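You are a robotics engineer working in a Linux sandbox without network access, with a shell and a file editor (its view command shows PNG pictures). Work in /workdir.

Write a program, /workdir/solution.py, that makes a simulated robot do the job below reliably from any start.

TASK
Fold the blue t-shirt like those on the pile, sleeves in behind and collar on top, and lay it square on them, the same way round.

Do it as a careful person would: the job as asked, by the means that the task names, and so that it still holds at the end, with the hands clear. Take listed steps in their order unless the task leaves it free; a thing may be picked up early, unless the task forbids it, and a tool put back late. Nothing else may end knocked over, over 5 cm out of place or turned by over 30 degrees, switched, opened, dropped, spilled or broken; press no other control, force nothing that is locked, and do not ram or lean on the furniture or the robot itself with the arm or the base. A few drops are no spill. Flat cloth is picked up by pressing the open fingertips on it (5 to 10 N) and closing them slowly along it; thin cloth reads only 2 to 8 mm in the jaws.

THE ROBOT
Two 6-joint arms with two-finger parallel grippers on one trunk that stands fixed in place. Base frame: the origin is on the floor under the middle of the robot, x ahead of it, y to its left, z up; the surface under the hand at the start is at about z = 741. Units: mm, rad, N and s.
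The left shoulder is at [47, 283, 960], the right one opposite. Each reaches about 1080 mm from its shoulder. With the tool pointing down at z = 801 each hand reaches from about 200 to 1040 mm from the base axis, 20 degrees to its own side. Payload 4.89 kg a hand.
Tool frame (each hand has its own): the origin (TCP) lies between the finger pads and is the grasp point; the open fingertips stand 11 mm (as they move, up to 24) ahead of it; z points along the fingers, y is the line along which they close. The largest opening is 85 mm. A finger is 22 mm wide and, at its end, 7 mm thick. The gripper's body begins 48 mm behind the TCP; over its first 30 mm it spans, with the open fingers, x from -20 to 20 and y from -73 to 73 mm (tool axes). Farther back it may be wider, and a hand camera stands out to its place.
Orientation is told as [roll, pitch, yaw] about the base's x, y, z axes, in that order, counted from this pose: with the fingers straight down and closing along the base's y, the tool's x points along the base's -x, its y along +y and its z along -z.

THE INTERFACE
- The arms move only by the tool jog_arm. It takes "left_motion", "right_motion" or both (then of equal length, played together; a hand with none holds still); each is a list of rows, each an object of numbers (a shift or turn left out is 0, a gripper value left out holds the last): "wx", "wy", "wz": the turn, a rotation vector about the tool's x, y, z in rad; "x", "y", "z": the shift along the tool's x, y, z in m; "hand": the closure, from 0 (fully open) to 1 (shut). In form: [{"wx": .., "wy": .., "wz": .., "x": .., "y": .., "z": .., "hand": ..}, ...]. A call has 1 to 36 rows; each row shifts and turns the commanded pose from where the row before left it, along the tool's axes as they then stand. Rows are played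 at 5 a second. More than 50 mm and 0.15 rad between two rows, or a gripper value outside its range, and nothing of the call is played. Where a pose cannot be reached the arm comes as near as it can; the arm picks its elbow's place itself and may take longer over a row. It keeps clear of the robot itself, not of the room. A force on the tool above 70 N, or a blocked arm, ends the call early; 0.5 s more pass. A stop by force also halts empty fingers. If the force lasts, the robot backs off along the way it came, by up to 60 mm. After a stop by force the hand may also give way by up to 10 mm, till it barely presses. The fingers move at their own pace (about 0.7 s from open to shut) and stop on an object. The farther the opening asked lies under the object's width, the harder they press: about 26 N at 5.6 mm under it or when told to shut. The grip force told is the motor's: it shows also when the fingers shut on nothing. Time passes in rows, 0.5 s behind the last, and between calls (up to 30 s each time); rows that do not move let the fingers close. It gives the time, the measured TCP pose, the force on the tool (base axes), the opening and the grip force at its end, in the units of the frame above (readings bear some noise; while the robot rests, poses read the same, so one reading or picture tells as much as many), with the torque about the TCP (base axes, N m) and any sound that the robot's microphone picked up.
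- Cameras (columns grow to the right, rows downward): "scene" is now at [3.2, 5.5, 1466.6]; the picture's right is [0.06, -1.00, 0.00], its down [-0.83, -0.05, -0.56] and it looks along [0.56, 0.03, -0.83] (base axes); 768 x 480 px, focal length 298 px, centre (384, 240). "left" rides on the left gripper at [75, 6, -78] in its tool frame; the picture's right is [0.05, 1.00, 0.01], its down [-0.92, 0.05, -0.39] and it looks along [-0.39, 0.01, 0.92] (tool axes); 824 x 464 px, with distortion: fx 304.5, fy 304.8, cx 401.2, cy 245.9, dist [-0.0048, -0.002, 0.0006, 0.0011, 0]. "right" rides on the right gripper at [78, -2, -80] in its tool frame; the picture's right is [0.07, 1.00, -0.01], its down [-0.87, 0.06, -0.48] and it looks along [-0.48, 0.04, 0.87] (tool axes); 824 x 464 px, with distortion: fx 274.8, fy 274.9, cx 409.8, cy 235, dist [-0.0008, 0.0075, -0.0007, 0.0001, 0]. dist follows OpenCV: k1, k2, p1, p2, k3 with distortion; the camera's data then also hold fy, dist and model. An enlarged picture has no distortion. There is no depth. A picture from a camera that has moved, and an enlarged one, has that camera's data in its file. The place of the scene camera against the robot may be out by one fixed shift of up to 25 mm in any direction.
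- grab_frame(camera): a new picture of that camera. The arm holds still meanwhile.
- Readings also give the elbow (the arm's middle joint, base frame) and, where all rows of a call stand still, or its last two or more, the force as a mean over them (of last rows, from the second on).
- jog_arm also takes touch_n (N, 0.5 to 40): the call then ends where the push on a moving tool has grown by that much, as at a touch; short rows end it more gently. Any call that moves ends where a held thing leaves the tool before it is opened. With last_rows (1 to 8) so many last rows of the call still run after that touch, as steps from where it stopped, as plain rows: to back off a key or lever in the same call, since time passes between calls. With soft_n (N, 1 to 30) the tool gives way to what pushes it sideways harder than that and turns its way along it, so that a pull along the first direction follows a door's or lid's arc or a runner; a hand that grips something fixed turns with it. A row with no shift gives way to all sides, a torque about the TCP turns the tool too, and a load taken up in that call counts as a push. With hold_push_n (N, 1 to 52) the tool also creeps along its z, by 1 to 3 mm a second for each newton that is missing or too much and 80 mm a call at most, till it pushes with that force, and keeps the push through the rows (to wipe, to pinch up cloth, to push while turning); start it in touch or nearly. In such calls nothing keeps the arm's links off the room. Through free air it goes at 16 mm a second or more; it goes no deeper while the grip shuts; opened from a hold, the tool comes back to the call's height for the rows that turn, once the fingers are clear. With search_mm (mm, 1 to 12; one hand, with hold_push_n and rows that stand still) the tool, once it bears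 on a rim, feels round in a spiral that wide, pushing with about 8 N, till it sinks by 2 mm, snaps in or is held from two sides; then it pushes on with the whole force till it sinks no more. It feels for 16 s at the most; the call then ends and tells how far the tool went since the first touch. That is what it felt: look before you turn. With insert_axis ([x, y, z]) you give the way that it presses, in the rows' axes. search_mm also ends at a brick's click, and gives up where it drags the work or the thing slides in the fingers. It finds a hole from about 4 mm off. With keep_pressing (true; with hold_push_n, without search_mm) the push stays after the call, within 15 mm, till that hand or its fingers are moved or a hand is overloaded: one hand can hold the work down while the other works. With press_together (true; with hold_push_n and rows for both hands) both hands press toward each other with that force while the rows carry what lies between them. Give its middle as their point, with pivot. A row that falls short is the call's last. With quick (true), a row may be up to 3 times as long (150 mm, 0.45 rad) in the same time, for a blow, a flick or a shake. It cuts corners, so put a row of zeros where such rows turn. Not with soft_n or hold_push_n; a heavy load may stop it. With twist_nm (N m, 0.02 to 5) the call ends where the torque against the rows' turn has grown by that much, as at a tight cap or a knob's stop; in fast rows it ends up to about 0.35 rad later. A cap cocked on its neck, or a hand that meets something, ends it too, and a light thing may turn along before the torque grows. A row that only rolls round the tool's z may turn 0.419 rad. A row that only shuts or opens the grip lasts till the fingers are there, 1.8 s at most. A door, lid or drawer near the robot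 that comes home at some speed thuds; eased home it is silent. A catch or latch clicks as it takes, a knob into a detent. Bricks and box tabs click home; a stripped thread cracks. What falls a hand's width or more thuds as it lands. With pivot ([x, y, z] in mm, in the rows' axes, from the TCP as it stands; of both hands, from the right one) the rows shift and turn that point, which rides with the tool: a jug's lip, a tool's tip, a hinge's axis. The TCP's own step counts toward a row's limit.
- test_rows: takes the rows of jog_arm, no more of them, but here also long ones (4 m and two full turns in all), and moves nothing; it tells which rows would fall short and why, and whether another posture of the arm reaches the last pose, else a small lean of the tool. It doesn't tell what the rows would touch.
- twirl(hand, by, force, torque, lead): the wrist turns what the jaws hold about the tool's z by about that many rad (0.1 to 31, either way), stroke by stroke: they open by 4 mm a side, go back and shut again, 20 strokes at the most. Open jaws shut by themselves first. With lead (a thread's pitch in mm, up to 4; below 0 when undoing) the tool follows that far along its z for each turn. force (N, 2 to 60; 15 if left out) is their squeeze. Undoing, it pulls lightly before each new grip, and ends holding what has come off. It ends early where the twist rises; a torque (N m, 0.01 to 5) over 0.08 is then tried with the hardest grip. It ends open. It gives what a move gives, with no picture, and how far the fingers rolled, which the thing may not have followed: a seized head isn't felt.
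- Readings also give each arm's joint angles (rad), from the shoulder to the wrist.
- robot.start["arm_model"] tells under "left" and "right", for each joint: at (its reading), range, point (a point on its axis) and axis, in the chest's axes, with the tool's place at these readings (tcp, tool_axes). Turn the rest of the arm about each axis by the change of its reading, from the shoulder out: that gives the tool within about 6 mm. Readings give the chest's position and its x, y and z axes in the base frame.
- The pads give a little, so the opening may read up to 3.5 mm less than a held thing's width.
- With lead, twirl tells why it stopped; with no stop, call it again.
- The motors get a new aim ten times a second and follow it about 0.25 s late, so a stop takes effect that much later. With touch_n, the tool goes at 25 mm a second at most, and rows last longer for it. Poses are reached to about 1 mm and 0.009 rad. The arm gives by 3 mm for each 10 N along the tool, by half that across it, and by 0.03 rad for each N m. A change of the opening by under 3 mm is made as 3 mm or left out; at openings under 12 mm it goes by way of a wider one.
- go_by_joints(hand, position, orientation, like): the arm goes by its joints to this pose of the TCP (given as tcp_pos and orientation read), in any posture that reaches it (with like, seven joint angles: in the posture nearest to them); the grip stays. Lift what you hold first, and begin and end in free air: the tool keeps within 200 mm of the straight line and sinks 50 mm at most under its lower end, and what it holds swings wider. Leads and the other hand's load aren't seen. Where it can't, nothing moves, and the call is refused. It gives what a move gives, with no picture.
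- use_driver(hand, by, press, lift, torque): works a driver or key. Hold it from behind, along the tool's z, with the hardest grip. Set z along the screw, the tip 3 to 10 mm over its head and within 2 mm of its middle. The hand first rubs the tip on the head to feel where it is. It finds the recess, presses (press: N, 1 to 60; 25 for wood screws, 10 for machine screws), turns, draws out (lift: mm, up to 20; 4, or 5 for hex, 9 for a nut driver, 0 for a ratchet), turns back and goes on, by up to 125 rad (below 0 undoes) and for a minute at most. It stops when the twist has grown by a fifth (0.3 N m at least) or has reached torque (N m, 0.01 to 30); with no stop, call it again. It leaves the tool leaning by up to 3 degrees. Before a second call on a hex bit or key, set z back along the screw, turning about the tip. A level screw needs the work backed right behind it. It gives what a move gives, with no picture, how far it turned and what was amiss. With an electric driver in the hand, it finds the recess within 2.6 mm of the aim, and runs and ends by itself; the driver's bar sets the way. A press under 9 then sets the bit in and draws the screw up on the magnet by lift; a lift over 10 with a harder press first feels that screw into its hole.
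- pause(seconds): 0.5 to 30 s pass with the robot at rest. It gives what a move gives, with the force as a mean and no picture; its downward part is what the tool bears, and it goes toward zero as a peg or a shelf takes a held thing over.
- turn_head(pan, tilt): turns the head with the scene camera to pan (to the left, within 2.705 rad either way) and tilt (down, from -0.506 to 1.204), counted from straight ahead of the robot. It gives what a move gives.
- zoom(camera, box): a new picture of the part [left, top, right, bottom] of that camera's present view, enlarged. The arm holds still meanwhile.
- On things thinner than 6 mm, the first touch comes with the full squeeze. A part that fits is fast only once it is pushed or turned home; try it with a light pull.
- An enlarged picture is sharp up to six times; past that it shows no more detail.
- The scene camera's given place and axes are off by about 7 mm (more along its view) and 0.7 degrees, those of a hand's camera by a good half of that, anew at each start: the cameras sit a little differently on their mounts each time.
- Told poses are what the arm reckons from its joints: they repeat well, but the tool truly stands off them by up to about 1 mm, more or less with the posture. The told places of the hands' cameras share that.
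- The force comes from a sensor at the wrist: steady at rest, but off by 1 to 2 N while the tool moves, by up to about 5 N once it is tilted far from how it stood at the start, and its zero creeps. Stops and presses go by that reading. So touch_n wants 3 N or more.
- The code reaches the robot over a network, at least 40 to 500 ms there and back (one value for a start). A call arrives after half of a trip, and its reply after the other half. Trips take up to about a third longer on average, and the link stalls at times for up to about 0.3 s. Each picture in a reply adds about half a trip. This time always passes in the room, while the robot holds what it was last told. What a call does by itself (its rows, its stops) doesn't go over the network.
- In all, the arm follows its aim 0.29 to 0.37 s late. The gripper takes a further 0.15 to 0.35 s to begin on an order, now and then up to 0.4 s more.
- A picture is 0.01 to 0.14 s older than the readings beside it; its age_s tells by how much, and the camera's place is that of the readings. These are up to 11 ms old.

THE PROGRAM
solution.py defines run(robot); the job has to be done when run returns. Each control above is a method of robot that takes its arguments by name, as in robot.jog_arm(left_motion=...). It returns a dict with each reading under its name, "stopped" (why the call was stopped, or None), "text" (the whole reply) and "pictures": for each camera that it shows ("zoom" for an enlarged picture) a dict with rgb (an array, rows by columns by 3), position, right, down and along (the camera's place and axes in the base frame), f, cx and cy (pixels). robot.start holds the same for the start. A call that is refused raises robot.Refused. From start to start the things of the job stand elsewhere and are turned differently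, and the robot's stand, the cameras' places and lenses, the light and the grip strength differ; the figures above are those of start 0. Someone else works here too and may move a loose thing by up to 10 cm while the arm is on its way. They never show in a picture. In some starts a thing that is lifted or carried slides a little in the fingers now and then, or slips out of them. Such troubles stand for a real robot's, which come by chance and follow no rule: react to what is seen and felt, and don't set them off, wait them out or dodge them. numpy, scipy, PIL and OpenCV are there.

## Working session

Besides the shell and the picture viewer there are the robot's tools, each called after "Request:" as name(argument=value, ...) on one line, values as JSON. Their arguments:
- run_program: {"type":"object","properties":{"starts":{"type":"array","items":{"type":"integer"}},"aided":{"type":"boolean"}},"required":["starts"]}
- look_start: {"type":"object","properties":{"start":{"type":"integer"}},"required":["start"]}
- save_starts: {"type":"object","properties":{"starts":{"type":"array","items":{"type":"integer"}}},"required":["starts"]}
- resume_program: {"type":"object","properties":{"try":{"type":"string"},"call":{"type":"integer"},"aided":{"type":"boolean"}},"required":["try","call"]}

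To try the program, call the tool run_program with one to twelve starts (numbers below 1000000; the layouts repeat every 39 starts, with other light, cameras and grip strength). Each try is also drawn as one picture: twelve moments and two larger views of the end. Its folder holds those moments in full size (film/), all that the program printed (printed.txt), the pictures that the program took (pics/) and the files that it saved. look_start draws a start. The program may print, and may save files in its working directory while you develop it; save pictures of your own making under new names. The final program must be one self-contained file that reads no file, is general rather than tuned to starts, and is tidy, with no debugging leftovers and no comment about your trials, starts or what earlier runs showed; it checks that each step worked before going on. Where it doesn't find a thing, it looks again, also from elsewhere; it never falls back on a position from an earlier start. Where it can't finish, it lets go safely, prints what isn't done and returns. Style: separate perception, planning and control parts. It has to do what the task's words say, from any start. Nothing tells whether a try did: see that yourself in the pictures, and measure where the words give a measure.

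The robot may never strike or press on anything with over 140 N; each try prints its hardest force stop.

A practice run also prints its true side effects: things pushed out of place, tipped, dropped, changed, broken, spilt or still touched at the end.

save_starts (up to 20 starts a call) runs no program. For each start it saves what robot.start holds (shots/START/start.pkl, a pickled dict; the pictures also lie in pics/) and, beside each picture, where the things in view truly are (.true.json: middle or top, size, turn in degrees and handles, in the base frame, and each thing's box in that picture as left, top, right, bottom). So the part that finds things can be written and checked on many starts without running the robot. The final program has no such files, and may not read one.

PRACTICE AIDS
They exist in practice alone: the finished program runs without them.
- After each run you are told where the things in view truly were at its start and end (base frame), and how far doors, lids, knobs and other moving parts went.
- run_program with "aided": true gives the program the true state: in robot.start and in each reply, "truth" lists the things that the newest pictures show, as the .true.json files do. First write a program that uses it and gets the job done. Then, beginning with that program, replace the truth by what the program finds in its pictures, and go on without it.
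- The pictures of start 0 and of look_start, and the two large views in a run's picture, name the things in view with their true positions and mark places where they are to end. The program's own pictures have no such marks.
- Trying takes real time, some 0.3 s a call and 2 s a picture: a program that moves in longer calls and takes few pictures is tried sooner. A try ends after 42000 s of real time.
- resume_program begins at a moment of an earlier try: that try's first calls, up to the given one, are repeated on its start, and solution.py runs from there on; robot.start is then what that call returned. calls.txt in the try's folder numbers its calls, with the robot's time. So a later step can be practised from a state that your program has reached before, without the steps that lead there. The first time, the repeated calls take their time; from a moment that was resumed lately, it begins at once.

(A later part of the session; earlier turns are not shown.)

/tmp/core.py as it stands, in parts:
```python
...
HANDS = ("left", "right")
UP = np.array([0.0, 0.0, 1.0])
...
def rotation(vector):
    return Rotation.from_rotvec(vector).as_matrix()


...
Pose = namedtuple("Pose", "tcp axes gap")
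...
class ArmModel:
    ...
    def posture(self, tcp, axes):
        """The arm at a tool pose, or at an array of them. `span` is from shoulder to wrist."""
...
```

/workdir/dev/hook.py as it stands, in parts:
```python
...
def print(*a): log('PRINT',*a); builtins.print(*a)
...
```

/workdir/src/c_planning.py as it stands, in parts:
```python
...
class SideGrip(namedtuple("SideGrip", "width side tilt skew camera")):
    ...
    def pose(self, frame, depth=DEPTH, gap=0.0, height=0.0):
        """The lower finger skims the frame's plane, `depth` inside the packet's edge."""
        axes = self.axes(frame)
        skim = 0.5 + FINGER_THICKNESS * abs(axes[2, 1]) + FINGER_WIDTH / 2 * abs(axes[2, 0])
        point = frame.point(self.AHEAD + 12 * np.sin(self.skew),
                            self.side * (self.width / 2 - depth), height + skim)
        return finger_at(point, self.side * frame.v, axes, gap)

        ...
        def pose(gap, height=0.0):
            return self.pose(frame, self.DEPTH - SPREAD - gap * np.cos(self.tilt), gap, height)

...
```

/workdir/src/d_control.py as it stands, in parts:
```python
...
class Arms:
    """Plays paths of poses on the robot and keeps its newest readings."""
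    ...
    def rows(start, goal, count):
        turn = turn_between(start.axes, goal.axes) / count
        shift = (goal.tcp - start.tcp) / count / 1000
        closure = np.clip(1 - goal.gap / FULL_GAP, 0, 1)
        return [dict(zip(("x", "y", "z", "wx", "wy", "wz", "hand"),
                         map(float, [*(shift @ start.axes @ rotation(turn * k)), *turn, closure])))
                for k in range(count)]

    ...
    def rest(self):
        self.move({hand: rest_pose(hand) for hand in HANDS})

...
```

```bash
cd /workdir && cat src/d_control.py src/e_job.py
```

```text
# ------------------------------------------------------------------------------------- control

class Arms:
    """Plays paths of poses on the robot and keeps its newest readings."""

    ROW_SHIFT, ROW_TURN, ROWS_A_CALL = 48.0, 0.145, 36

    def __init__(self, robot):
        self.robot = robot
        self.reading = robot.start
        self.models = {hand: ArmModel(robot.start, hand) for hand in HANDS}

    def pose(self, hand):
        turn = Rotation.from_euler("xyz", self.reading[hand + "_orientation"]).as_matrix()
        return Pose(np.array(self.reading[hand + "_tcp_pos"], float), turn @ pointing_down(0.0),
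                    self.reading[hand + "_finger_gap"])

    def push(self, hand):
        return self.reading[hand + "_contact_force"][2]

    def nearest(self, point):
        return min(HANDS, key=lambda hand: np.linalg.norm(self.models[hand].base - point))

    def holding(self, hands, thickness):
        return all(thickness < self.pose(hand).gap < 20 for hand in hands)

    def balls(self, camera):
        """What of the arms may stand in a camera's view, as pairs of centre and radius."""
        balls = []
        for hand, model in self.models.items():
            pose = self.pose(hand)
            posture = model.posture(pose.tcp, pose.axes)
            chain = list(zip(posture.balls, posture.radii + 20))
            balls += chain[:-model.HAND_BALLS] if hand == camera else chain
        return balls

    def play(self, paths):
        """Follows paths of equal length, one for each hand. False if the robot stopped early."""
        rows = {hand: [] for hand in paths}
        last = {hand: self.pose(hand) for hand in paths}
        for poses in zip(*paths.values()):
            goals = {hand: self.models[hand].within_reach(pose) for hand, pose in zip(paths, poses)}
            count = max(self.rows_between(last[hand], goals[hand]) for hand in paths)
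            for hand in paths:
                rows[hand] += self.rows(last[hand], goals[hand], count)
            last = goals
        for first in range(0, max(map(len, rows.values())), self.ROWS_A_CALL):
            self.reading = self.robot.jog_arm(**{
                hand + "_motion": rows[hand][first:first + self.ROWS_A_CALL] for hand in paths})
            if self.reading["stopped"]:
                return False
        return True

    def progress(self, paths):
        """The index of the poses in the paths that the hands stand nearest to."""
        return int(np.argmin(sum(
            np.linalg.norm([pose.tcp - self.pose(hand).tcp for pose in path], axis=1)
            for hand, path in paths.items())))

    def play_to_end(self, paths):
        """Follows paths, going on from where the robot stops when a hand loses its hold."""
        for _ in range(len(paths) + 1):
            if self.play(paths):
                return
            reached = self.progress(paths)
            paths = {hand: path[reached:] for hand, path in paths.items()}

    def play_or_return(self, paths):
        """Follows paths; if stopped well before their end, goes back and returns False."""
        if self.play(paths):
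            return True
        reached = self.progress(paths)
        onward = reached + 1 >= 0.8 * max(map(len, paths.values()))
        self.play_to_end({hand: path[reached::1 if onward else -1] for hand, path in paths.items()})
        return onward

    def rows_between(self, start, goal):
        shift = np.linalg.norm(goal.tcp - start.tcp) / self.ROW_SHIFT
        turn = np.linalg.norm(turn_between(start.axes, goal.axes)) / self.ROW_TURN
        return int(max(shift, turn)) + 1

    @staticmethod
    def rows(start, goal, count):
        turn = turn_between(start.axes, goal.axes) / count
        shift = (goal.tcp - start.tcp) / count / 1000
        closure = np.clip(1 - goal.gap / FULL_GAP, 0, 1)
        return [dict(zip(("x", "y", "z", "wx", "wy", "wz", "hand"),
                         map(float, [*(shift @ start.axes @ rotation(turn * k)), *turn, closure])))
                for k in range(count)]

    def move(self, goals):
        """Takes hands through free air to poses, and makes sure that they got there."""
        for _ in range(3):
            steps = max(self.rows_between(self.pose(hand), goals[hand]) for hand in goals) + 1
            self.play(self.in_turn({hand: self.models[hand].way(self.pose(hand), goal, steps)
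                                    for hand, goal in goals.items()}))
            if all(np.linalg.norm(tips_of(self.pose(hand)) - tips_of(goal)) < 15
                   for hand, goal in goals.items()):
                return
        raise Unfinished("an arm does not get to where it is needed")

    def in_turn(self, ways):
        """Both hands' ways, with one hand waiting as long as it takes to keep the arms apart."""
        if len(ways) < 2:
            return ways
        steps = len(ways["left"])

        def staggered(first, second, wait):
            return {first: ways[first] + ways[first][-1:] * wait,
                    second: [self.pose(second)] * wait + ways[second]}

        def room(paths):
            left, right = (self.models[hand].postures([paths[hand]]) for hand in HANDS)
            return min(clearance(left.balls, right.balls, left.radii), 50) // 5

        return max((staggered(*order, wait) for wait in (0, steps // 2, steps)
                    for order in (HANDS, HANDS[::-1])), key=room)

    def rest(self):
        self.move({hand: rest_pose(hand) for hand in HANDS})

    def press(self, hands, force, rows=4):
        self.reading = self.robot.jog_arm(
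            hold_push_n=force, **{hand + "_motion": [{}] * rows for hand in hands})

    def rise(self, hands, gap):
        """Opens the fingers where they are, then lifts them off the cloth."""
        poses = {hand: self.pose(hand) for hand in hands}
        self.play({hand: [Pose(pose.tcp + UP * height, pose.axes, max(gap, pose.gap))
                          for height in (1, 2, 3, 4, 20, 60)] for hand, pose in poses.items()})


class Eyes:
    """Takes the pictures, from wherever a thing shows whole."""

    def __init__(self, robot, arms):
        self.robot, self.arms = robot, arms
        self.mounts = {hand: (robot.start["pictures"][hand], arms.pose(hand)) for hand in HANDS}
        self.offsets = dict.fromkeys(HANDS)
        self.doubted = []

    def shot(self, camera):
        """A picture, with a hand camera's place corrected, and the arms' balls at that moment."""
        picture = dict(self.robot.grab_frame(camera=camera)["pictures"][camera])
        if camera in HANDS:
            pose = self.arms.pose(camera)
            if self.offsets[camera] is None and pose.gap > FULL_GAP - 1:
                self.offsets[camera] = camera_offset(picture, pose)
            if self.offsets[camera] is not None:
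                picture["position"] = picture["position"] + pose.axes @ self.offsets[camera]
        return picture, self.arms.balls(camera)

    def view(self, cameras, centre, radius):
        return TopView([self.shot(camera) for camera in cameras], centre, radius)

    def search(self, find, z):
        """A rough outline from the scene camera, which turns until it finds the thing."""
        self.arms.rest()
        for pan, tilt in ((0.0, 0.95), (-0.5, 0.9), (0.5, 0.9), (0.0, 0.7)):
            self.robot.turn_head(pan=pan, tilt=tilt)
            outline = find(self.view(["scene"], np.array([600.0, 0.0, z]), 850))
            if outline:
                return outline
        outline = find(self.view(HANDS, np.array([600.0, 0.0, z]), 850))
        if not outline:
            raise Unfinished(f"the {find.__name__} is nowhere to be seen")
        return outline

    def from_above(self, find, centre, radius, stand):
        """The view and the outline of a thing that is thought to lie within a circle.

        `stand(centre, extra)` gives the poses of the hands that look, with extra room in view.
        """
        for attempt in range(4):
            poses = stand(centre, 15 * attempt)
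            self.arms.move({hand: poses.get(hand, rest_pose(hand)) for hand in HANDS})
            view = self.view(poses, centre, radius + 100 + 20 * attempt)
            outline = find(view)
            if outline and view.shows_all_of(outline) and (
                    attempt == 3 or np.linalg.norm(outline.centre - centre) < 0.2 * radius):
                return view, outline
            centre = (outline or self.search(find, centre[2])).centre
        raise Unfinished(f"the {find.__name__} does not show whole")

    def survey(self, centre, radius, angle):
        """The outline of the shirt at its full length, by both hands' cameras."""
        return self.from_above(TopView.shirt, centre, radius, lambda at, extra: surveying_poses(
            Frame(at, angle), 310 + 2 * extra))[1]

    def inspect(self, find, hand, centre, radius):
        """The view and the outline of a folded shirt, by one hand's camera."""
        return self.from_above(find, centre, radius, lambda at, extra: {
            hand: viewing_pose(*self.mounts[hand], at, radius + 25 + extra)})

    def height_of(self, find, hand, outline):
        """The z of an outline that a hand has just inspected, by a second look from aside."""
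        pose = self.arms.pose(hand)
        camera = self.shot(hand)[0]["position"]
        for step in np.array([-120.0, 120.0]) * np.sign(pose.tcp[1]):
            self.arms.move({hand: pose._replace(tcp=pose.tcp + [0, step, 0])})
            shot = self.shot(hand)
            view = TopView([shot], outline.centre, outline.radius + 100)
            other = find(view)
            if other and view.shows_all_of(other) and abs(other.area / outline.area - 1) < 0.1:
                return height_by_parallax([outline, other], [camera, shot[0]["position"]])
        raise Unfinished(f"the height of the {find.__name__} cannot be seen")

    def has_moved(self, outline, flat=False):
        """Whether any camera, from where it is now, sees that a thing has left its outline.

        A thing that was doubted, and then found in the same place, is not doubted again.
        """
        if any(np.linalg.norm(outline.centre - centre) < 6 for centre in self.doubted):
            return False
        for camera, margin in (("left", 15), ("right", 15), ("scene", 50)):
            view = self.view([camera], outline.centre, outline.radius + 80)
            if view.contradicts(outline, margin, flat and camera in HANDS):
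                self.doubted.append(outline.centre)
                return True
        return False


# ----------------------------------------------------------------------------------------- job

class Job:
    """The steps of the job. Each looks, acts, and looks again until it has worked."""

    ATTEMPTS = 5
    TOLERANCE = 25.0
    FLAT_THICKNESS, FOLDED_THICKNESS = 2.3, 20.0

    def __init__(self, robot):
        self.arms = Arms(robot)
        self.eyes = Eyes(robot, self.arms)
        self.table_z = NOMINAL_TABLE_Z
        self.outline = self.frame = None  # of the shirt as last seen; the origin is on its hem
        self.packet = self.pile = self.pile_outline = self.pile_hand = None

    def steps(self):
        return [("finding the shirt and the pile", self.find_things),
                ("folding in the first side", lambda: self.fold_side(1)),
                ("folding in the second side", lambda: self.fold_side(-1)),
                ("folding the shirt in half", self.fold_in_half),
                ("laying it on the pile", self.stack),
                ("making sure that it lies square", self.check_result)]

    def find_things(self):
        rough_pile = self.eyes.search(TopView.pile, self.table_z + self.FOLDED_THICKNESS)
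        rough = self.eyes.search(TopView.shirt, self.table_z)
        angle = flat_shirt_frame(rough).angle
        rough = self.eyes.survey(rough.centre, rough.radius, angle)
        self.feel_table(rough.centre)
        self.pile_hand = self.arms.nearest(rough_pile.centre)
        _, outline = self.eyes.inspect(TopView.pile, self.pile_hand, rough_pile.centre,
                                       rough_pile.radius)
        z = self.eyes.height_of(TopView.pile, self.pile_hand, outline)
        self.pile_outline = Outline(outline.points + UP * (z - outline.centre[2]))
        self.look_at_pile()
        self.outline = self.eyes.survey(self.on_table(rough.centre, 3), rough.radius, angle)
        self.frame = flat_shirt_frame(self.outline).shifted(0, 0, -3)

    def on_table(self, point, height=0.0):
        return np.array([point[0], point[1], self.table_z + height])

    def feel_table(self, point):
        """Finds the table's height by a light press on the flat shirt."""
        hand = self.arms.nearest(point)
        self.arms.move({other: tips_at(self.on_table(point, 28), pointing_down(0.0), 20)
                        if other == hand else rest_pose(other) for other in HANDS})
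        unloaded = self.arms.push(hand)
        for _ in range(2 * self.ATTEMPTS):
            before = self.arms.pose(hand).tcp[2]
            self.arms.press([hand], 7)
            if self.arms.push(hand) - unloaded > 3 and before - self.arms.pose(hand).tcp[2] < 3:
                self.table_z = tips_of(self.arms.pose(hand))[2] - self.FLAT_THICKNESS
                self.arms.rise([hand], 0)
                return
        raise Unfinished("the table cannot be felt")

    def look_at_pile(self):
        for attempt in range(self.ATTEMPTS):
            view, self.pile_outline = self.eyes.inspect(
                TopView.pile, self.pile_hand, self.pile_outline.centre,
                self.pile_outline.radius + 8 * attempt)
            (best, box), (second, _), *_ = collar_scores(view, self.pile_outline)
            if best > 1.3 * second:
                self.pile = box._replace(frame=box.frame.shifted(0, 0, self.FOLDED_THICKNESS / 2))
                return
        raise Unfinished("no collar shows on the pile")

    def look_at_shirt(self):
        middle = self.frame.point(self.frame.local(self.outline.centre)[0], 0, 4)
        outline = self.eyes.survey(middle, self.outline.radius, self.frame.angle)
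        self.frame, self.outline = follow(self.frame, self.outline, outline), outline

    def look_at_packet(self, expected):
        """Finds the folded shirt near a frame on the surface that it lies on."""
        half = self.FOLDED_THICKNESS / 2 + 2
        _, self.outline = self.eyes.inspect(TopView.shirt, self.pile_hand,
                                            expected.point(0, 0, half), self.pile_outline.radius)
        box = self.outline.box(expected.angle)
        self.packet = box._replace(frame=box.frame.shifted(0, 0, -half))

    def fold_side(self, side):
        for attempt in range(self.ATTEMPTS):
            pinches = side_fold(self.outline, self.frame, side, self.pile.width, 3 * attempt)
            if not pinches:
                return
            self.fold(pinches, rise=0.8, steps=10)
            self.look_at_shirt()
        raise Unfinished("the side does not stay folded in")

    def fold_in_half(self):
        for attempt in range(self.ATTEMPTS):
            strip = self.outline.box(self.frame.angle)
            frame = Frame(self.on_table(strip.frame.origin), strip.frame.angle)
            if self.fold(half_fold(self.outline, frame, 3 * attempt), rise=0.55, steps=16):
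                self.look_at_packet(Frame(frame.point(-0.3 * strip.length, 0), frame.angle + np.pi))
                if self.packet.length < 0.7 * strip.length:
                    return
            self.look_at_shirt()
        raise Unfinished("the shoulders do not stay in the fingers")

    def fold(self, pinches, rise, steps):
        """Pinches up an edge and lays it over. If it slips, lays it back and returns False."""
        arms = self.arms
        pinches = share_out(pinches, arms.models)

        def over(pinch, height):
            return finger_at(pinch.point + UP * height, -pinch.out, pinch.axes, pinch.gap)

        arms.move({hand: over(pinch, 65) for hand, pinch in pinches.items()})
        if self.eyes.has_moved(self.outline, flat=True):
            return False
        arms.play({hand: [over(pinch, height) for height in (45, 28, 16, 8)]
                   for hand, pinch in pinches.items()})
        arms.press(pinches, 7)
        arms.play({hand: closing_path(arms.pose(hand), pinch) for hand, pinch in pinches.items()})
        if not arms.holding(pinches, 1.2):
            arms.rise(pinches, 30)
            return False
        paths = {hand: folding_path(pinch, rise, steps) for hand, pinch in pinches.items()}
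        folded = arms.play_or_return(paths)
        onward = -1 if folded else 1
        arms.play({hand: brushing_path(arms.pose(hand), onward * pinch.out,
                                       self.table_z + (pinch.brush if folded else 7))
                   for hand, pinch in pinches.items()})
        return folded

    def stack(self):
        spots = [self.frame.point(u, v) for u in (150, 220, 290) for v in (-140, -70, 0, 70, 140)]
        for _ in range(self.ATTEMPTS + 2):
            planner = CarryPlanner(self.arms.models, self.pile, self.packet.width, self.table_z)
            grips, spot = planner.plan(self.packet.frame, spots)
            if spot is not self.packet.frame:
                expected = self.turn_packet(spot)
            elif self.carry_packet(grips):
                return
            else:
                expected = spot
            self.look_at_pile()
            self.look_at_packet(expected)
        raise Unfinished("the folded shirt does not stay in the fingers")

    def turn_packet(self, goal):
        """Slides and turns the packet under two fingertips; returns where it should now lie."""
        arms, start = self.arms, self.packet.frame
        hand = arms.nearest(start.toward(goal, 0.5).origin)
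        path = turning_path(arms.models[hand], start, goal)

        def raised(pose, height):
            return pose._replace(tcp=pose.tcp + UP * height)

        arms.move({other: raised(path[0], 75) if other == hand else rest_pose(other)
                   for other in HANDS})
        if self.eyes.has_moved(self.outline):
            return start
        arms.play({hand: [raised(path[0], height) for height in (50, 30, 14)]})
        arms.press([hand], 4)
        pressed = arms.pose(hand).tcp[2] - path[0].tcp[2]
        arms.play({hand: [raised(pose, pressed) for pose in path[1:]]})
        turned = turn_between(path[0].axes, arms.pose(hand).axes)[2]
        arms.rise([hand], 0)
        return Frame(self.on_table(arms.pose(hand).tcp), start.angle - turned)

    def carry_packet(self, grips):
        """Takes the packet to the pile. If that fails, lays it back and returns False."""
        arms, start, goal = self.arms, self.packet.frame, self.pile.frame

        def both(plan, *args):
            return {hand: plan(grip, *args) for hand, grip in grips.items()}

        arms.move(both(SideGrip.hover, start))
        if self.eyes.has_moved(self.outline) or self.eyes.has_moved(self.pile_outline):
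            return False
        arms.play(both(SideGrip.taking_path, start))
        if not (arms.holding(HANDS, 3.5)
                and arms.play_or_return(both(SideGrip.carrying_path, start, goal, 14))):
            arms.play(both(lambda grip: grip.for_taking().leaving_path(start)))
            return False
        arms.play_to_end(both(SideGrip.landing_path, goal))
        arms.play(both(SideGrip.leaving_path, landing_frames(goal)[-1]))
        if PAT:
            arms.play(both(SideGrip.smoothing_path, goal))
        arms.rest()
        return True

    def check_result(self):
        self.look_at_packet(self.pile.frame)
        self.arms.rest()
        error = edge_error(self.packet, self.pile)
        if error > self.TOLERANCE:
            raise Unfinished(f"an edge of the shirt lies {error:.0f} mm off the pile's")

    def let_go(self):
        """Opens the hands and takes them clear, as far as the robot still moves."""
        try:
            self.arms.rise(HANDS, 40)
            self.arms.rest()
        except (Unfinished, self.arms.robot.Refused) as trouble:
            print(f"The hands may not be clear: {trouble}.")


def run(robot):
    job = Job(robot)
    steps = job.steps()
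    for index, (_, step) in enumerate(steps):
        try:
            step()
        except (Unfinished, robot.Refused) as trouble:
            job.let_go()
            print(f"Stopped: {trouble}. Not done: {', '.join(name for name, _ in steps[index:])}.")
            return
    print("The blue t-shirt lies folded on the pile.")
```

```bash
cd /workdir && cat dev/mk.sh dev/hook.py dev/hook2.py dev/hook3.py dev/v1.py; cat dev/res.py; ls runs/017*; ls runs | tail -5
```

```text
cd /workdir; cat src/[a-e]_*.py > /tmp/core.py; cat src/[a-e]_*.py dev/hook.py dev/hook2.py dev/hook3.py "$@" > solution.py; python3 -c "import ast;ast.parse(open('solution.py').read())"; python3 -m pyflakes /tmp/core.py 2>/dev/null
# ---- development hooks
import builtins, time, pickle
_log=open('log.txt','w'); _t0=time.time()
def log(*a): builtins.print(*a,file=_log,flush=True)
def print(*a): log('PRINT',*a); builtins.print(*a)
class Spy:
    def __init__(s,r): s.r=r; s.start=r.start; s.Refused=r.Refused; s.truth=r.start.get('truth'); s.n=0
    def __getattr__(s,k):
        def f(**kw):
            import sys
            l=getattr(s.r,k)(**kw); s.n+=1
            if l.get('truth'): s.truth=l['truth']
            if k=='jog_arm':
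                fr=sys._getframe(1); names=[]
                while fr and fr.f_code.co_name not in('run','_run','do'): names.append(fr.f_code.co_name); fr=fr.f_back
                log('J%d %s t=%.1f rt=%.0f'%(s.n,'<'.join(names[:4]),l['time'],time.time()-_t0),*['| %s %s F%s gap %s'%(h[0],np.round(l[h+'_tcp_pos']).astype(int).tolist(),np.round(l[h+'_contact_force']).astype(int).tolist(),l[h+'_finger_gap']) for h in HANDS if h+'_motion' in kw],l['stopped'])
            return l
        return f
_play=Arms.play
def play(self,paths):
    ok=_play(self,paths)
    for h,p in paths.items():
        g=self.models[h].within_reach(p[-1]); e=np.linalg.norm(self.pose(h).tcp-g.tcp); a=np.linalg.norm(turn_between(self.pose(h).axes,g.axes))
        if e>5 or a>.04: log('SHORT',h,round(e,1),round(a,2),self.reading['text'][:200].replace('\n',' '))
    return ok
Arms.play=play
def things(robot):
    t=robot.truth
    return t['things'] if isinstance(t,dict) else (t or [])
def fmt(b): return 'box(%.0f %.0f z%.0f a%.1f L%.0f W%.0f)'%(*b.frame.origin,np.degrees(wrap(b.frame.angle)),b.length,b.width)
def show(robot,F,tag=''):
    for t in things(robot):
        if t['name'].startswith('blue'):
            f=lambda P:np.round((np.array(P)-F.origin)@np.array([F.u,F.v,UP]).T).astype(int).tolist()
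            log('TRUTH',tag,'own',f(t['own_corners']),'neck',f(t['neck']),'corners',f(t['corners']),'mid',f(t['centre']),'top',round(t['top_z']-F.origin[2]))
def after(cls,name,fn):
    old=getattr(cls,name)
    def new(self,*a,**k):
        r=old(self,*a,**k); fn(self,r,*a); return r
    setattr(cls,name,new)
def _found(j,r):
    sh=[t for t in things(j.arms.robot) if t['name'].startswith('blue')]
    log('FOUND table %.1f'%j.table_z,sh and sh[0]['centre'][2]-2,'pile',fmt(j.pile),'cams',[None if o is None else np.round(o).tolist() for o in j.eyes.offsets.values()]); show(j.arms.robot,j.frame,'flat')
after(Job,'find_things',_found)
after(Job,'look_at_shirt',lambda j,r:show(j.arms.robot,j.frame,'shirt'))
_k=[0]
def _packet(j,r,e):
    log('PACKET',fmt(j.packet),'off',np.round(e.local(j.packet.frame.origin)).tolist(),'turn %.1f'%np.degrees(wrap(j.packet.frame.angle-e.angle)),'overhang %.0f'%j.outline.overhang(j.packet)); show(j.arms.robot,j.packet.frame,'packet')
    F=e if e is j.pile.frame else j.packet.frame; g=np.arange(150,-150,-.75)
    P=F.point(0,0,12)+g[:,None,None]*F.u+g[None,:,None]*F.v
    im=cv2.remap(np.asarray(_shot[0]['rgb'],np.uint8),*np.float32(project(_shot[0],P)),cv2.INTER_CUBIC)[:,:,::-1].copy()
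    a,b=j.pile.width/1.5,j.pile.length/1.5; cv2.rectangle(im,(int(200-a),int(200-b)),(int(200+a),int(200+b)),(0,0,255),1)
    cv2.imwrite('top_final.png' if e is j.pile.frame else 'top_%d.png'%_k[0],im); _k[0]+=1
after(Job,'look_at_packet',_packet)
_shot=[None]
after(Eyes,'shot',lambda e,r,c:_shot.__setitem__(0,r[0]))
after(Eyes,'has_moved',lambda e,r,o:r and log('MOVED',e.robot.n))
after(CarryPlanner,'plan',lambda p,r,k,s:log('PLAN',[np.round(g,2).tolist() for g in r[0].values()],np.round(r[1].origin[:2]),round(np.degrees(wrap(r[1].angle))),r[1] is k))
after(Job,'check_result',lambda j,r:log('EDGE %.0f'%edge_error(j.packet,j.pile)))
_job=[None]
after(Job,'steps',lambda j,r:_job.__setitem__(0,j))
KEYS= {0: [504.9, 244.3], 1: [524.6, 198.7], 2: [689.8, 329.5], 3: [521.4, 206.2], 4: [654.9, 392.1], 5: [550.6, 415.7], 6: [507.4, 238.4], 7: [672.1, 252.5], 8: [511.7, 227.4], 9: [691.0, 372.9], 10: [626.1, 197.2], 11: [531.5, 338.9], 12: [560.9, 218.0], 13: [594.2, 180.4], 14: [590.6, 270.3], 15: [549.5, 110.0], 16: [576.9, 255.5], 17: [678.6, 335.3], 18: [635.8, 430.7], 19: [520.6, 208.5]}
def which(robot): return min(KEYS,key=lambda i:np.linalg.norm(np.array(KEYS[i])-robot.start['left_tcp_pos'][:2]))
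def zoom_at(robot,P,half,name):
    c=robot.grab_frame(camera='scene')['pictures']['scene']; u,v=project(c,P); r=c['f']*half/((P-c['position'])@c['along'])
    z=robot.zoom(camera='scene',box=[int(max(0,u-r*1.3)),int(max(0,v-r)),int(min(768,u+r*1.3)),int(min(480,v+r))])
    cv2.imwrite(name+'.png',np.asarray(z['pictures']['zoom']['rgb'],np.uint8)[:,:,::-1])
def variant(robot): pass
_run=run
def run(robot):
    robot=Spy(robot); variant(robot); _run(robot); j=_job[0]
    if j.pile: zoom_at(robot,j.pile.frame.origin,170,'side_final'); show(robot,j.pile.frame,'final')
def setp(**k):
    log('VAR',k)
    for n,v in k.items():
        if hasattr(SideGrip,n): setattr(SideGrip,n,v)
        else: assert n in globals(),n; globals()[n]=v
    d=list(SideGrip.pose.__defaults__); d[0]=SideGrip.DEPTH; SideGrip.pose.__defaults__=tuple(d)
_play2=Arms.play
def play2(self,paths):
    import sys
    ok=_play2(self,paths); fr=sys._getframe(1); names=[]
    while fr: names.append(fr.f_code.co_name); fr=fr.f_back
    if 'carry_packet' in names:
        j=_job[0]; self.robot.grab_frame(camera='right'); mid=(self.pose('left').tcp+self.pose('right').tcp)/2
        show(self.robot,min((j.packet.frame,j.pile.frame),key=lambda f:np.linalg.norm(f.origin-mid)),'stage')
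    return ok
Arms.play=play2
def variant(robot):
    i=which(robot); base=np.linalg.norm(np.array(KEYS[i])-robot.start['left_tcp_pos'][:2])<.5
    setp(PAT=14,TILT_COST=1.5 if base else 3)
import sys,glob,re,cv2,numpy as np,os
run=sys.argv[1]; ds=sorted(glob.glob('/workdir/runs/%s_start*'%run),key=lambda d:int(d.split('start')[1])); tiles=[]
for d in ds:
    L=open(d+'/log.txt').read().splitlines(); s=d.split('start')[1]
    g=lambda k:[l for l in L if l.startswith(k)]
    gaps=[]
    for i,l in enumerate(L):
        if (' press<fold' in l) and i+1<len(L): gaps.append('/'.join(re.findall(r'gap ([\d.]+)',L[i+1])))
        if 'play<play<play2' in l and i>1 and 'TRUTH stage' in ''.join(L[i+1:i+3]) and 'TRUTH stage' not in L[i-1]: gaps.append('C'+'/'.join(re.findall(r'gap ([\d.]+)',l)))
    pk=[re.sub(r'.*(L\d+ W\d+)\) off (.*) turn (.*) overhang (.*)',r'\1 \2 a\3 o\4',l).replace('.0,',',').replace('.0]',']').replace(', ',',') for l in g('PACKET')]
    tops=[l.split()[-1] for l in g('TRUTH packet')]
    pl=g('PLAN'); pl=re.sub(r'\.0\b','',pl[-1][5:pl[-1].index(']]')+2]).replace(' ','') if pl else ''
    pl=re.sub(r'\[1\d\d[.\d]*,','[',pl)
    ev=[l[:60].split('time')[0] for l in L if l.startswith(('MOVED','NOTE')) or (l.startswith('J') and not l.endswith('None')) or (l.startswith('SHORT') and float(l.split()[2])>8)]
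    print(s,*[v[4:] for v in g('VAR')],' '.join(gaps),pl,'|',' | '.join(pk[:1]+pk[1:][-1:]),'n%d'%len(pk),'top',','.join(tops),*g('EDGE'),*ev,*[p[6:70] for p in g('PRINT') if 'lies folded' not in p])
    t=[]
    for n in ('top_0','top_final','side_final'):
        im=cv2.imread(d+'/'+n+'.png') if os.path.exists(d+'/'+n+'.png') else np.zeros((400,400,3),np.uint8)
        if n=='side_final': h,w=im.shape[:2]; m=int(min(h,w)*.42); im=im[h//2-m:h//2+m,w//2-m:w//2+m]; t.append(cv2.resize(im,(250,250),interpolation=cv2.INTER_AREA))
        else: t.append(cv2.resize(im[25:375,55:345],(207,250),interpolation=cv2.INTER_AREA))
    t=np.hstack(t); t=np.uint8(np.clip(t*(200/max(np.percentile(t,90),1)),0,255)); cv2.putText(t,s,(3,18),0,.6,(0,0,255),2); tiles.append(t)
while len(tiles)%3: tiles.append(tiles[0]*0)
cv2.imwrite('/tmp/m.png',np.vstack([np.hstack(tiles[i:i+3]) for i in range(0,len(tiles),3)]))
runs/017_start12:
calls.txt
film
film.png
log.txt
pics
printed.txt
side_final.png
solution.py
top_0.png
top_1.png
top_final.png

runs/017_start13:
calls.txt
film
film.png
log.txt
pics
printed.txt
side_final.png
solution.py
top_0.png
top_1.png
top_final.png

runs/017_start14:
calls.txt
film
film.png
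log.txt
pics
printed.txt
side_final.png
solution.py
top_0.png
top_1.png
top_final.png

runs/017_start16:
calls.txt
film
film.png
log.txt
pics
printed.txt
side_final.png
solution.py
top_0.png
top_1.png
top_final.png

runs/017_start17:
calls.txt
film
film.png
log.txt
pics
printed.txt
side_final.png
solution.py
top_0.png
top_1.png
top_final.png

runs/017_start4:
calls.txt
film
film.png
log.txt
pics
printed.txt
side_final.png
solution.py
top_0.png
top_1.png
top_final.png

runs/017_start51:
calls.txt
film
film.png
log.txt
pics
printed.txt
side_final.png
solution.py
top_0.png
top_final.png

runs/017_start53:
calls.txt
film
film.png
log.txt
pics
printed.txt
side_final.png
solution.py
top_0.png
top_1.png
top_final.png

runs/017_start55:
calls.txt
film
film.png
log.txt
pics
printed.txt
side_final.png
solution.py
top_0.png
top_1.png
top_final.png

runs/017_start56:
calls.txt
film
film.png
log.txt
pics
printed.txt
side_final.png
solution.py
top_0.png
top_1.png
top_final.png

runs/017_start6:
calls.txt
film
film.png
log.txt
pics
printed.txt
side_final.png
solution.py
top_0.png
top_1.png
top_2.png
top_final.png

runs/017_start8:
calls.txt
film
film.png
log.txt
pics
printed.txt
side_final.png
solution.py
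top_0.png
top_1.png
top_final.png
017_start53
017_start55
017_start56
017_start6
017_start8
```

```bash
cd /workdir && grep -n "PLAN" runs/017_start8/log.txt; tail -32 runs/017_start8/log.txt | cut -c1-330; grep FOUND runs/017_start8/log.txt
```

```text
42:PLAN [[172.38, 1.0, 0.8, 0.2, -1.0], [172.38, -1.0, 0.8, 0.0, -1.0]] [ 632. -119.] -50 False
52:PLAN [[173.12, 1.0, 0.8, 0.2, -1.0], [173.12, -1.0, 0.8, 0.0, -1.0]] [ 628. -119.] -53 True
J67 play<play<play2<turn_packet t=112.3 rt=619 | r [631, -119, 764] F[-1, 0, 1] gap 85.0 None
J68 play<play<play2<rise t=114.3 rt=649 | r [631, -120, 823] F[0, 0, -1] gap 85.0 None
J69 play<play<play2<move t=117.1 rt=651 | l [440, 350, 1130] F[0, 0, 0] gap 84.7 | r [530, -471, 963] F[0, 0, 0] gap 85.0 None
J71 play<play<play2<move t=120.5 rt=654 | l [440, 350, 1130] F[0, 0, 0] gap 84.7 | r [700, -114, 944] F[0, 0, -1] gap 85.0 None
PACKET box(628 -119 z742 a-53.3 L221 W173) off [-2.0, -2.0] turn -2.6 overhang 8
TRUTH packet own [[91, 18, 11], [92, -18, 13], [18, 66, 16], [20, -68, 11]] neck [107, 6, 8] corners [[-100, -80, 15], [95, -84, 12], [96, 86, 2], [-100, 87, 24]] mid [-5, 0, 12] top 38
PLAN [[173.12, 1.0, 0.8, 0.2, -1.0], [173.12, -1.0, 0.8, 0.0, -1.0]] [ 628. -119.] -53 True
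J73 play<play<play2<move t=125.5 rt=659 | l [726, -77, 871] F[-1, 2, -4] gap 58.1 | r [560, -203, 871] F[0, 2, 1] gap 58.1 None
TRUTH stage own [[91, 18, 11], [92, -18, 13], [18, 66, 16], [20, -68, 11]] neck [107, 6, 8] corners [[-100, -80, 15], [95, -84, 12], [96, 86, 2], [-100, 87, 24]] mid [-5, 0, 12] top 38
J81 play<play<play2<carry_packet t=133.5 rt=757 | l [697, -98, 769] F[-3, 1, 4] gap 6.3 | r [591, -180, 766] F[1, 3, 8] gap 8.8 None
TRUTH stage own [[90, 12, 11], [92, -23, 10], [18, 60, 18], [20, -67, 19]] neck [105, 0, 6] corners [[-95, -83, 14], [97, -86, 20], [99, 75, 19], [-95, 84, 25]] mid [-4, -4, 11] top 40
J83 play<play<play2<play_or_return t=139.0 rt=890 | l [465, -378, 933] F[0, 2, -4] gap 5.9 | r [369, -460, 938] F[0, 2, 0] gap 8.4 None
SHORT left 5.7 0.01 time: 139.0 left_tcp_pos: [465.3, -378.2, 932.6] left_orientation: [-0.803, -0.138, -0.738] left_contact_force: [-0.5, 1.8, -3.6] left_moment: [-0.54, 0.21, 0.05] left_finger_gap: 5.9 left_finger_forc
SHORT right 8.9 0.01 time: 139.0 left_tcp_pos: [465.3, -378.2, 932.6] left_orientation: [-0.803, -0.138, -0.738] left_contact_force: [-0.5, 1.8, -3.6] left_moment: [-0.54, 0.21, 0.05] left_finger_gap: 5.9 left_finger_forc
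TRUTH stage own [[-3, 21, 102], [-5, -25, 115], [-76, 58, 145], [-76, -58, 154]] neck [8, 1, 117] corners [[-146, -82, 87], [0, -81, 150], [4, 76, 133], [-141, 83, 67]] mid [-86, -1, 114] top 172
J85 play<play<play2<play_to_end t=140.3 rt=915 | l [466, -379, 938] F[-1, 1, -4] gap 5.9 | r [370, -460, 938] F[0, 2, 0] gap 8.4 None
SHORT left 154.7 0.01 time: 140.3 left_tcp_pos: [466.0, -379.0, 938.4] left_orientation: [-0.81, -0.145, -0.737] left_contact_force: [-1.0, 1.4, -4.1] left_moment: [-0.53, 0.16, 0.06] left_finger_gap: 5.9 left_finger_force
SHORT right 157.1 0.02 time: 140.3 left_tcp_pos: [466.0, -379.0, 938.4] left_orientation: [-0.81, -0.145, -0.737] left_contact_force: [-1.0, 1.4, -4.1] left_moment: [-0.53, 0.16, 0.06] left_finger_gap: 5.9 left_finger_force
TRUTH stage own [[-1, 23, 106], [-5, -25, 115], [-76, 59, 151], [-76, -58, 154]] neck [8, 2, 120] corners [[-147, -79, 86], [0, -79, 150], [4, 77, 139], [-140, 87, 73]] mid [-86, 1, 117] top 172
J87 play<play<play2<carry_packet t=144.0 rt=966 | l [543, -435, 891] F[0, 2, -3] gap 70.3 | r [404, -551, 891] F[0, 1, 0] gap 70.3 None
TRUTH stage own [[68, 28, 6], [80, -33, 8], [8, 56, 30], [14, -77, 27]] neck [94, -7, 3] corners [[-98, -89, 27], [87, -93, 16], [87, 71, 8], [-102, 78, 20]] mid [-13, -9, 19] top 46
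J89 play<play<play2<carry_packet t=148.0 rt=989 | l [538, -440, 888] F[-1, 1, -3] gap 0.0 | r [411, -550, 888] F[0, 2, 0] gap 0.0 None
TRUTH stage own [[68, 28, 6], [79, -32, 6], [10, 57, 30], [14, -78, 17]] neck [94, -8, 3] corners [[-97, -88, 27], [88, -94, 14], [89, 69, 8], [-102, 78, 20]] mid [-13, -9, 18] top 42
J91 play<play<play2<move t=153.8 rt=994 | l [441, 349, 1133] F[0, 0, 0] gap 85.0 | r [440, -350, 1129] F[0, 0, 0] gap 84.7 None
TRUTH stage own [[251, -318, 44], [265, -377, 44], [191, -292, 68], [202, -426, 55]] neck [279, -352, 41] corners [[92, -442, 65], [277, -438, 52], [270, -276, 46], [78, -276, 58]] mid [172, -358, 56] top 80
J93 play<play<play2<move t=157.0 rt=996 | l [440, 351, 1129] F[0, 0, 0] gap 85.0 | r [528, -470, 984] F[0, 0, -1] gap 84.7 None
PACKET box(453 -483 z780 a-51.2 L189 W183) off [2.0, -10.0] turn -0.9 overhang 16
TRUTH packet own [[66, 39, 6], [78, -21, 6], [7, 66, 30], [13, -68, 17]] neck [92, 3, 3] corners [[-98, -80, 27], [87, -83, 14], [86, 80, 8], [-105, 86, 20]] mid [-15, 1, 18] top 42
J95 play<play<play2<move t=159.4 rt=999 | l [440, 350, 1130] F[0, 0, 0] gap 85.0 | r [440, -350, 1131] F[0, 0, -1] gap 84.7 None
EDGE 14
PRINT The blue t-shirt lies folded on the pile.
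TRUTH final own [[68, 28, 6], [79, -32, 6], [10, 57, 30], [14, -78, 17]] neck [94, -8, 3] corners [[-97, -88, 27], [88, -94, 14], [89, 69, 8], [-102, 78, 20]] mid [-13, -9, 18] top 42
FOUND table 741.7 741.0 pile box(459 -476 z780 a-50.3 L210 W179) cams [[-1.0, 1.0, 0.0], [1.0, -2.0, 6.0]]
```

View /workdir/runs/017_start8/film.png

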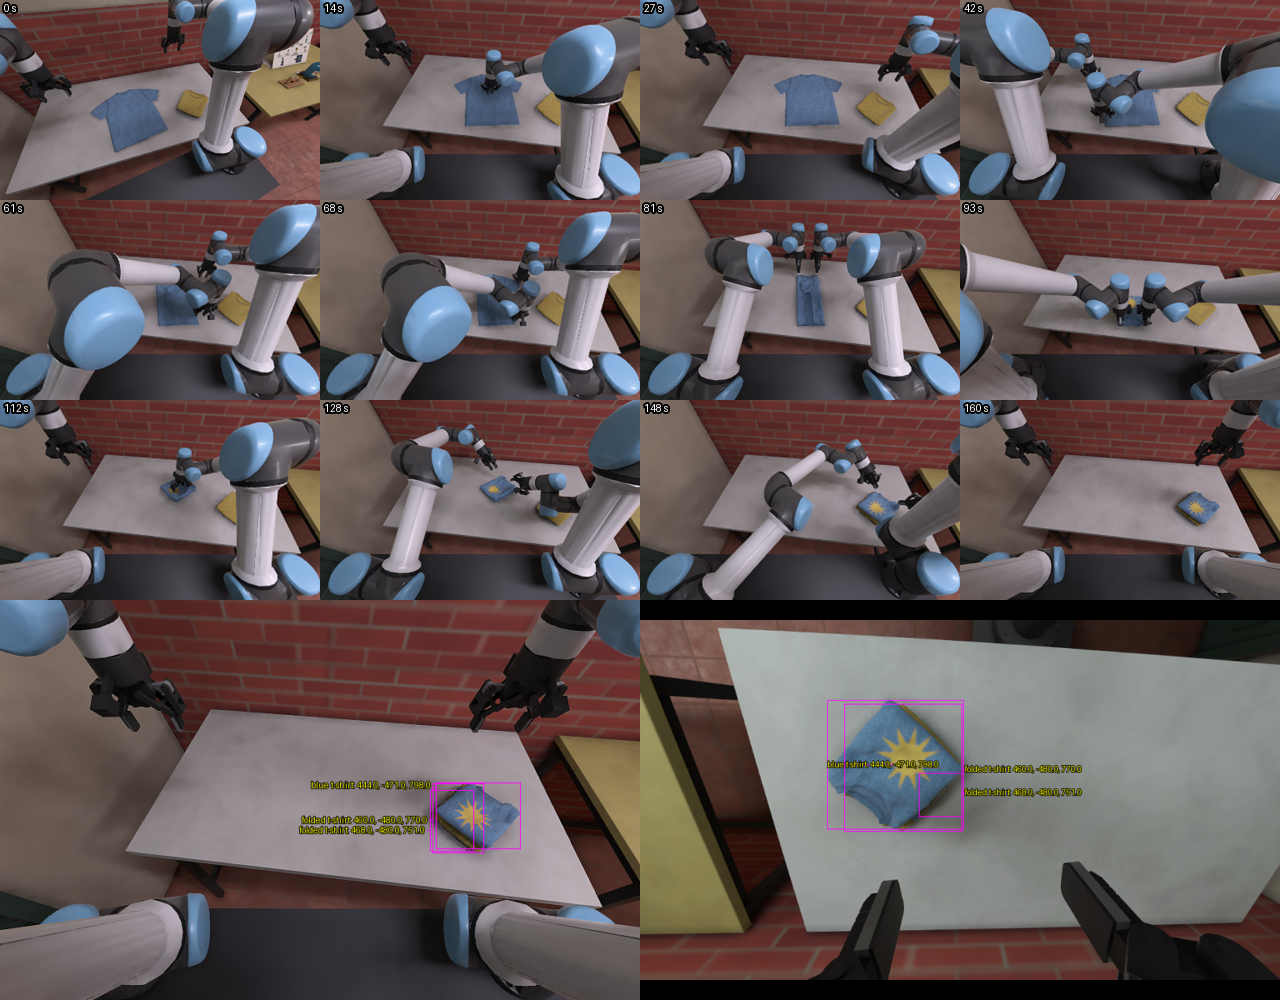

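```bash
cd /workdir && sed -n 80,90p runs/017_start8/calls.txt | cut -c1-900; grep -l "SHORT" runs/01[3-7]*/log.txt | while read f; do echo $f $(grep SHORT $f | awk '{print $2,$3,$4}' | tr '\n' ';'); done | cut -c1-220
```

```text
80 127.8 s grab_frame
81 133.5 s jog_arm
82 133.7 s grab_frame
83 139.0 s jog_arm
84 139.2 s grab_frame
85 140.3 s jog_arm
86 140.5 s grab_frame
87 144.0 s jog_arm
88 144.2 s grab_frame
89 148.0 s jog_arm
90 148.2 s grab_frame
runs/013_start10/log.txt right 31.2 0.77;right 13.4 0.83;
runs/013_start12/log.txt left 850.1 1.84;right 311.3 1.92;left 847.8 1.83;right 303.2 1.88;left 843.4 1.81;right 295.9 1.83;
runs/013_start14/log.txt left 5.3 0.0;
runs/013_start6/log.txt left 23.4 0.84;left 12.6 0.88;
runs/014_start16/log.txt left 5.0 0.0;
runs/014_start17/log.txt left 5.3 0.0;
runs/015_start0/log.txt left 5.7 0.01;
runs/015_start1/log.txt left 6.1 0.01;
runs/015_start10/log.txt left 5.6 0.02;left 11.5 0.02;right 5.6 0.01;
runs/015_start12/log.txt right 51.3 0.01;left 12.2 0.0;right 43.0 0.0;left 57.1 0.0;left 6.4 0.01;right 87.8 0.53;left 837.8 1.78;right 87.8 0.53;left 837.9 1.78;right 87.8 0.53;left 837.9 1.78;left 60.0 0.0;right 39.8 0
runs/015_start14/log.txt right 5.3 0.0;right 5.9 0.01;
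runs/015_start16/log.txt right 5.0 0.02;right 5.7 0.02;
runs/015_start17/log.txt left 6.5 0.02;left 6.0 0.01;right 6.9 0.01;right 5.5 0.01;left 5.3 0.01;left 6.9 0.02;
runs/015_start3/log.txt right 5.1 0.0;left 10.5 0.02;
runs/015_start5/log.txt left 6.8 0.01;
runs/015_start6/log.txt left 5.4 0.01;right 5.6 0.01;right 5.2 0.01;right 5.5 0.01;
runs/015_start7/log.txt left 7.3 0.01;
runs/016_start14/log.txt right 5.1 0.0;
runs/016_start16/log.txt left 6.4 0.01;
runs/016_start17/log.txt left 6.2 0.02;left 7.0 0.02;right 7.8 0.01;left 8.0 0.02;
runs/016_start4/log.txt left 5.6 0.01;
runs/016_start51/log.txt left 7.9 0.02;
runs/016_start53/log.txt right 5.2 0.01;left 5.9 0.01;
runs/016_start55/log.txt left 5.3 0.02;left 8.9 0.02;right 5.2 0.02;left 13.1 0.04;right 12.3 0.04;left 11.4 0.04;
runs/016_start56/log.txt left 5.5 0.01;right 6.9 0.01;left 5.0 0.01;
runs/017_start12/log.txt left 6.2 0.02;left 6.2 0.01;left 5.0 0.01;
runs/017_start14/log.txt left 5.8 0.01;
runs/017_start16/log.txt left 5.3 0.02;
runs/017_start17/log.txt left 5.6 0.02;left 5.5 0.02;
runs/017_start4/log.txt right 5.1 0.01;
runs/017_start51/log.txt left 7.3 0.02;
runs/017_start53/log.txt left 5.0 0.01;left 6.3 0.01;
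runs/017_start55/log.txt left 5.3 0.01;
runs/017_start56/log.txt left 5.4 0.01;right 5.7 0.01;
runs/017_start6/log.txt right 6.2 0.01;
runs/017_start8/log.txt left 5.7 0.01;right 8.9 0.01;left 154.7 0.01;right 157.1 0.02;
```

```bash
cd /workdir && cp solution.py /tmp/sol_dev.py && cat > solution.py <<'EOF'
def run(robot):
    print(robot.start["text"][:3000])
    print(robot.start["stopped"], [k for k in robot.start])
EOF
```

```text
(no output)
```

Request:
resume_program(try="017_start8", call=85, aided=true)

```text
start 8: the program ran to its end; ended at 140 s after 0 calls; force stops 0; side effects: kid tee is still touched; picture: runs/018_start8/film.png
truly, at the start (base frame, mm): blue t-shirt middle [574.0, -53.0, 743.0], its own corners (two of the hem, then the upper outer ends) [[349.0, -228.0, 743.0], [336.0, 104.0, 743.0], [679.0, 204.0, 744.0], [699.0, -300.0, 744.0]], the middle of its top edge [777.0, -45.0, 743.0], 100% lying open; folded t-shirt middle [460.0, -479.0, 771.0]; folded t-shirt middle [468.0, -480.0, 751.0]
truly, at the end (base frame, mm): blue t-shirt middle [405.0, -409.0, 897.0], its own corners (two of the hem, then the upper outer ends) [[476.0, -460.0, 886.0], [437.0, -488.0, 896.0], [456.0, -380.0, 931.0], [366.0, -454.0, 934.0]], the middle of its top edge [466.0, -480.0, 900.0], 18% lying open; folded t-shirt middle [460.0, -479.0, 771.0]
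time: 140.3
left_tcp_pos: [466.0, -378.9, 938.3]
left_orientation: [-0.81, -0.145, -0.736]
left_contact_force: [-1.0, 1.4, -4.1]
left_moment: [-0.53, 0.16, 0.06]
left_finger_gap: 5.9
left_finger_force: 14.4
left_joint angles: [0.749, 0.942, 0.0, 0.946, 2.044, 0.763, 0.016]
left_elbow: [307.0, 180.9, 1210.0]
right_tcp_pos: [369.5, -459.8, 938.3]
right_orientation: [0.787, 0.003, -0.885]
right_contact_force: [-0.1, 1.8, -0.1]
right_moment: [-0.19, 0.11, -0.22]
right_finger_gap: 8.4
right_finger_force: 37.8
right_joint angles: [-1.318, -0.686, 0.0, 2.623, 1.536, 0.874, -0.579]
right_elbow: [-0.9, -157.9, 1289.0]
right hand out of reach, approached as far as the arm can: row 1 (row 1: the arm would meet the robot's body; short by 9.0 mm and 0.017 rad)
left joints allow a turn about the tool's z of: [2.967, -2.967]
right joints allow a turn about the tool's z of: [3.665, 0.0]
chest position: [-0.1, -0.0, 959.9]
chest axes: [[1.0, 0.0, 0.0], [0.0, 1.0, 0.0], [0.0, 0.0, 1.0]]
head pan, tilt: [0.002, 0.949]
None ['stopped', 'text', 'time', 'left_tcp_pos', 'left_orientation', 'left_contact_force', 'left_moment', 'left_finger_gap', 'left_finger_force', 'left_joint angles', 'left_elbow', 'right_tcp_pos', 'right_orientation', 'right_contact_force', 'right_moment', 'right_finger_gap', 'right_finger_force', 'right_joint angles', 'right_elbow', 'right hand out of reach, approached as far as the arm can', "left joints allow a turn about the tool's z of", "right joints allow a turn about the tool's z of", 'chest position', 'chest axes', 'head pan, tilt', 'truth', 'pictures', 'arm_model']
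```

```bash
cd /workdir && cat src/[a-e]_*.py > solution.py && cat >> solution.py <<'EOF'
import pickle
def run(robot):
    arms=Arms(robot); arms.rest(); rng=np.random.default_rng(int(abs(robot.start['left_tcp_pos'][0])*10)); out=[]
    while len(out)<500:
        hand=HANDS[rng.integers(2)]; m=arms.models[hand]; s=1 if hand=='left' else -1
        tcp=np.array([rng.uniform(180,600),s*rng.uniform(-250,700),rng.uniform(760,1000)])
        a=rng.uniform(0,2*np.pi); z=rotation(np.array([np.cos(a),np.sin(a),0])*rng.uniform(0,.95))@-UP
        p=m.posture(tcp,np.column_stack([z,z,z]))
        if not 170<p.span<(420 if s*tcp[1]>100 else 800): continue
        x=rotation(z*m.posture(*arms.pose(hand)[:2]).roll)@p.zero_roll
        g=Pose(tcp,np.column_stack([x,np.cross(z,x),z]),85)
        r=robot.test_rows(**{hand+'_motion':arms.rows(arms.pose(hand),g,1)})
        out.append((hand,tcp,g.axes,r['text']))
    pickle.dump((out,{k:robot.start[k] for k in ('arm_model','chest position')}),open('probe.pkl','wb'))
    for o in out[:6]: print(o[3][:300])
EOF
```

```text
(no output)
```

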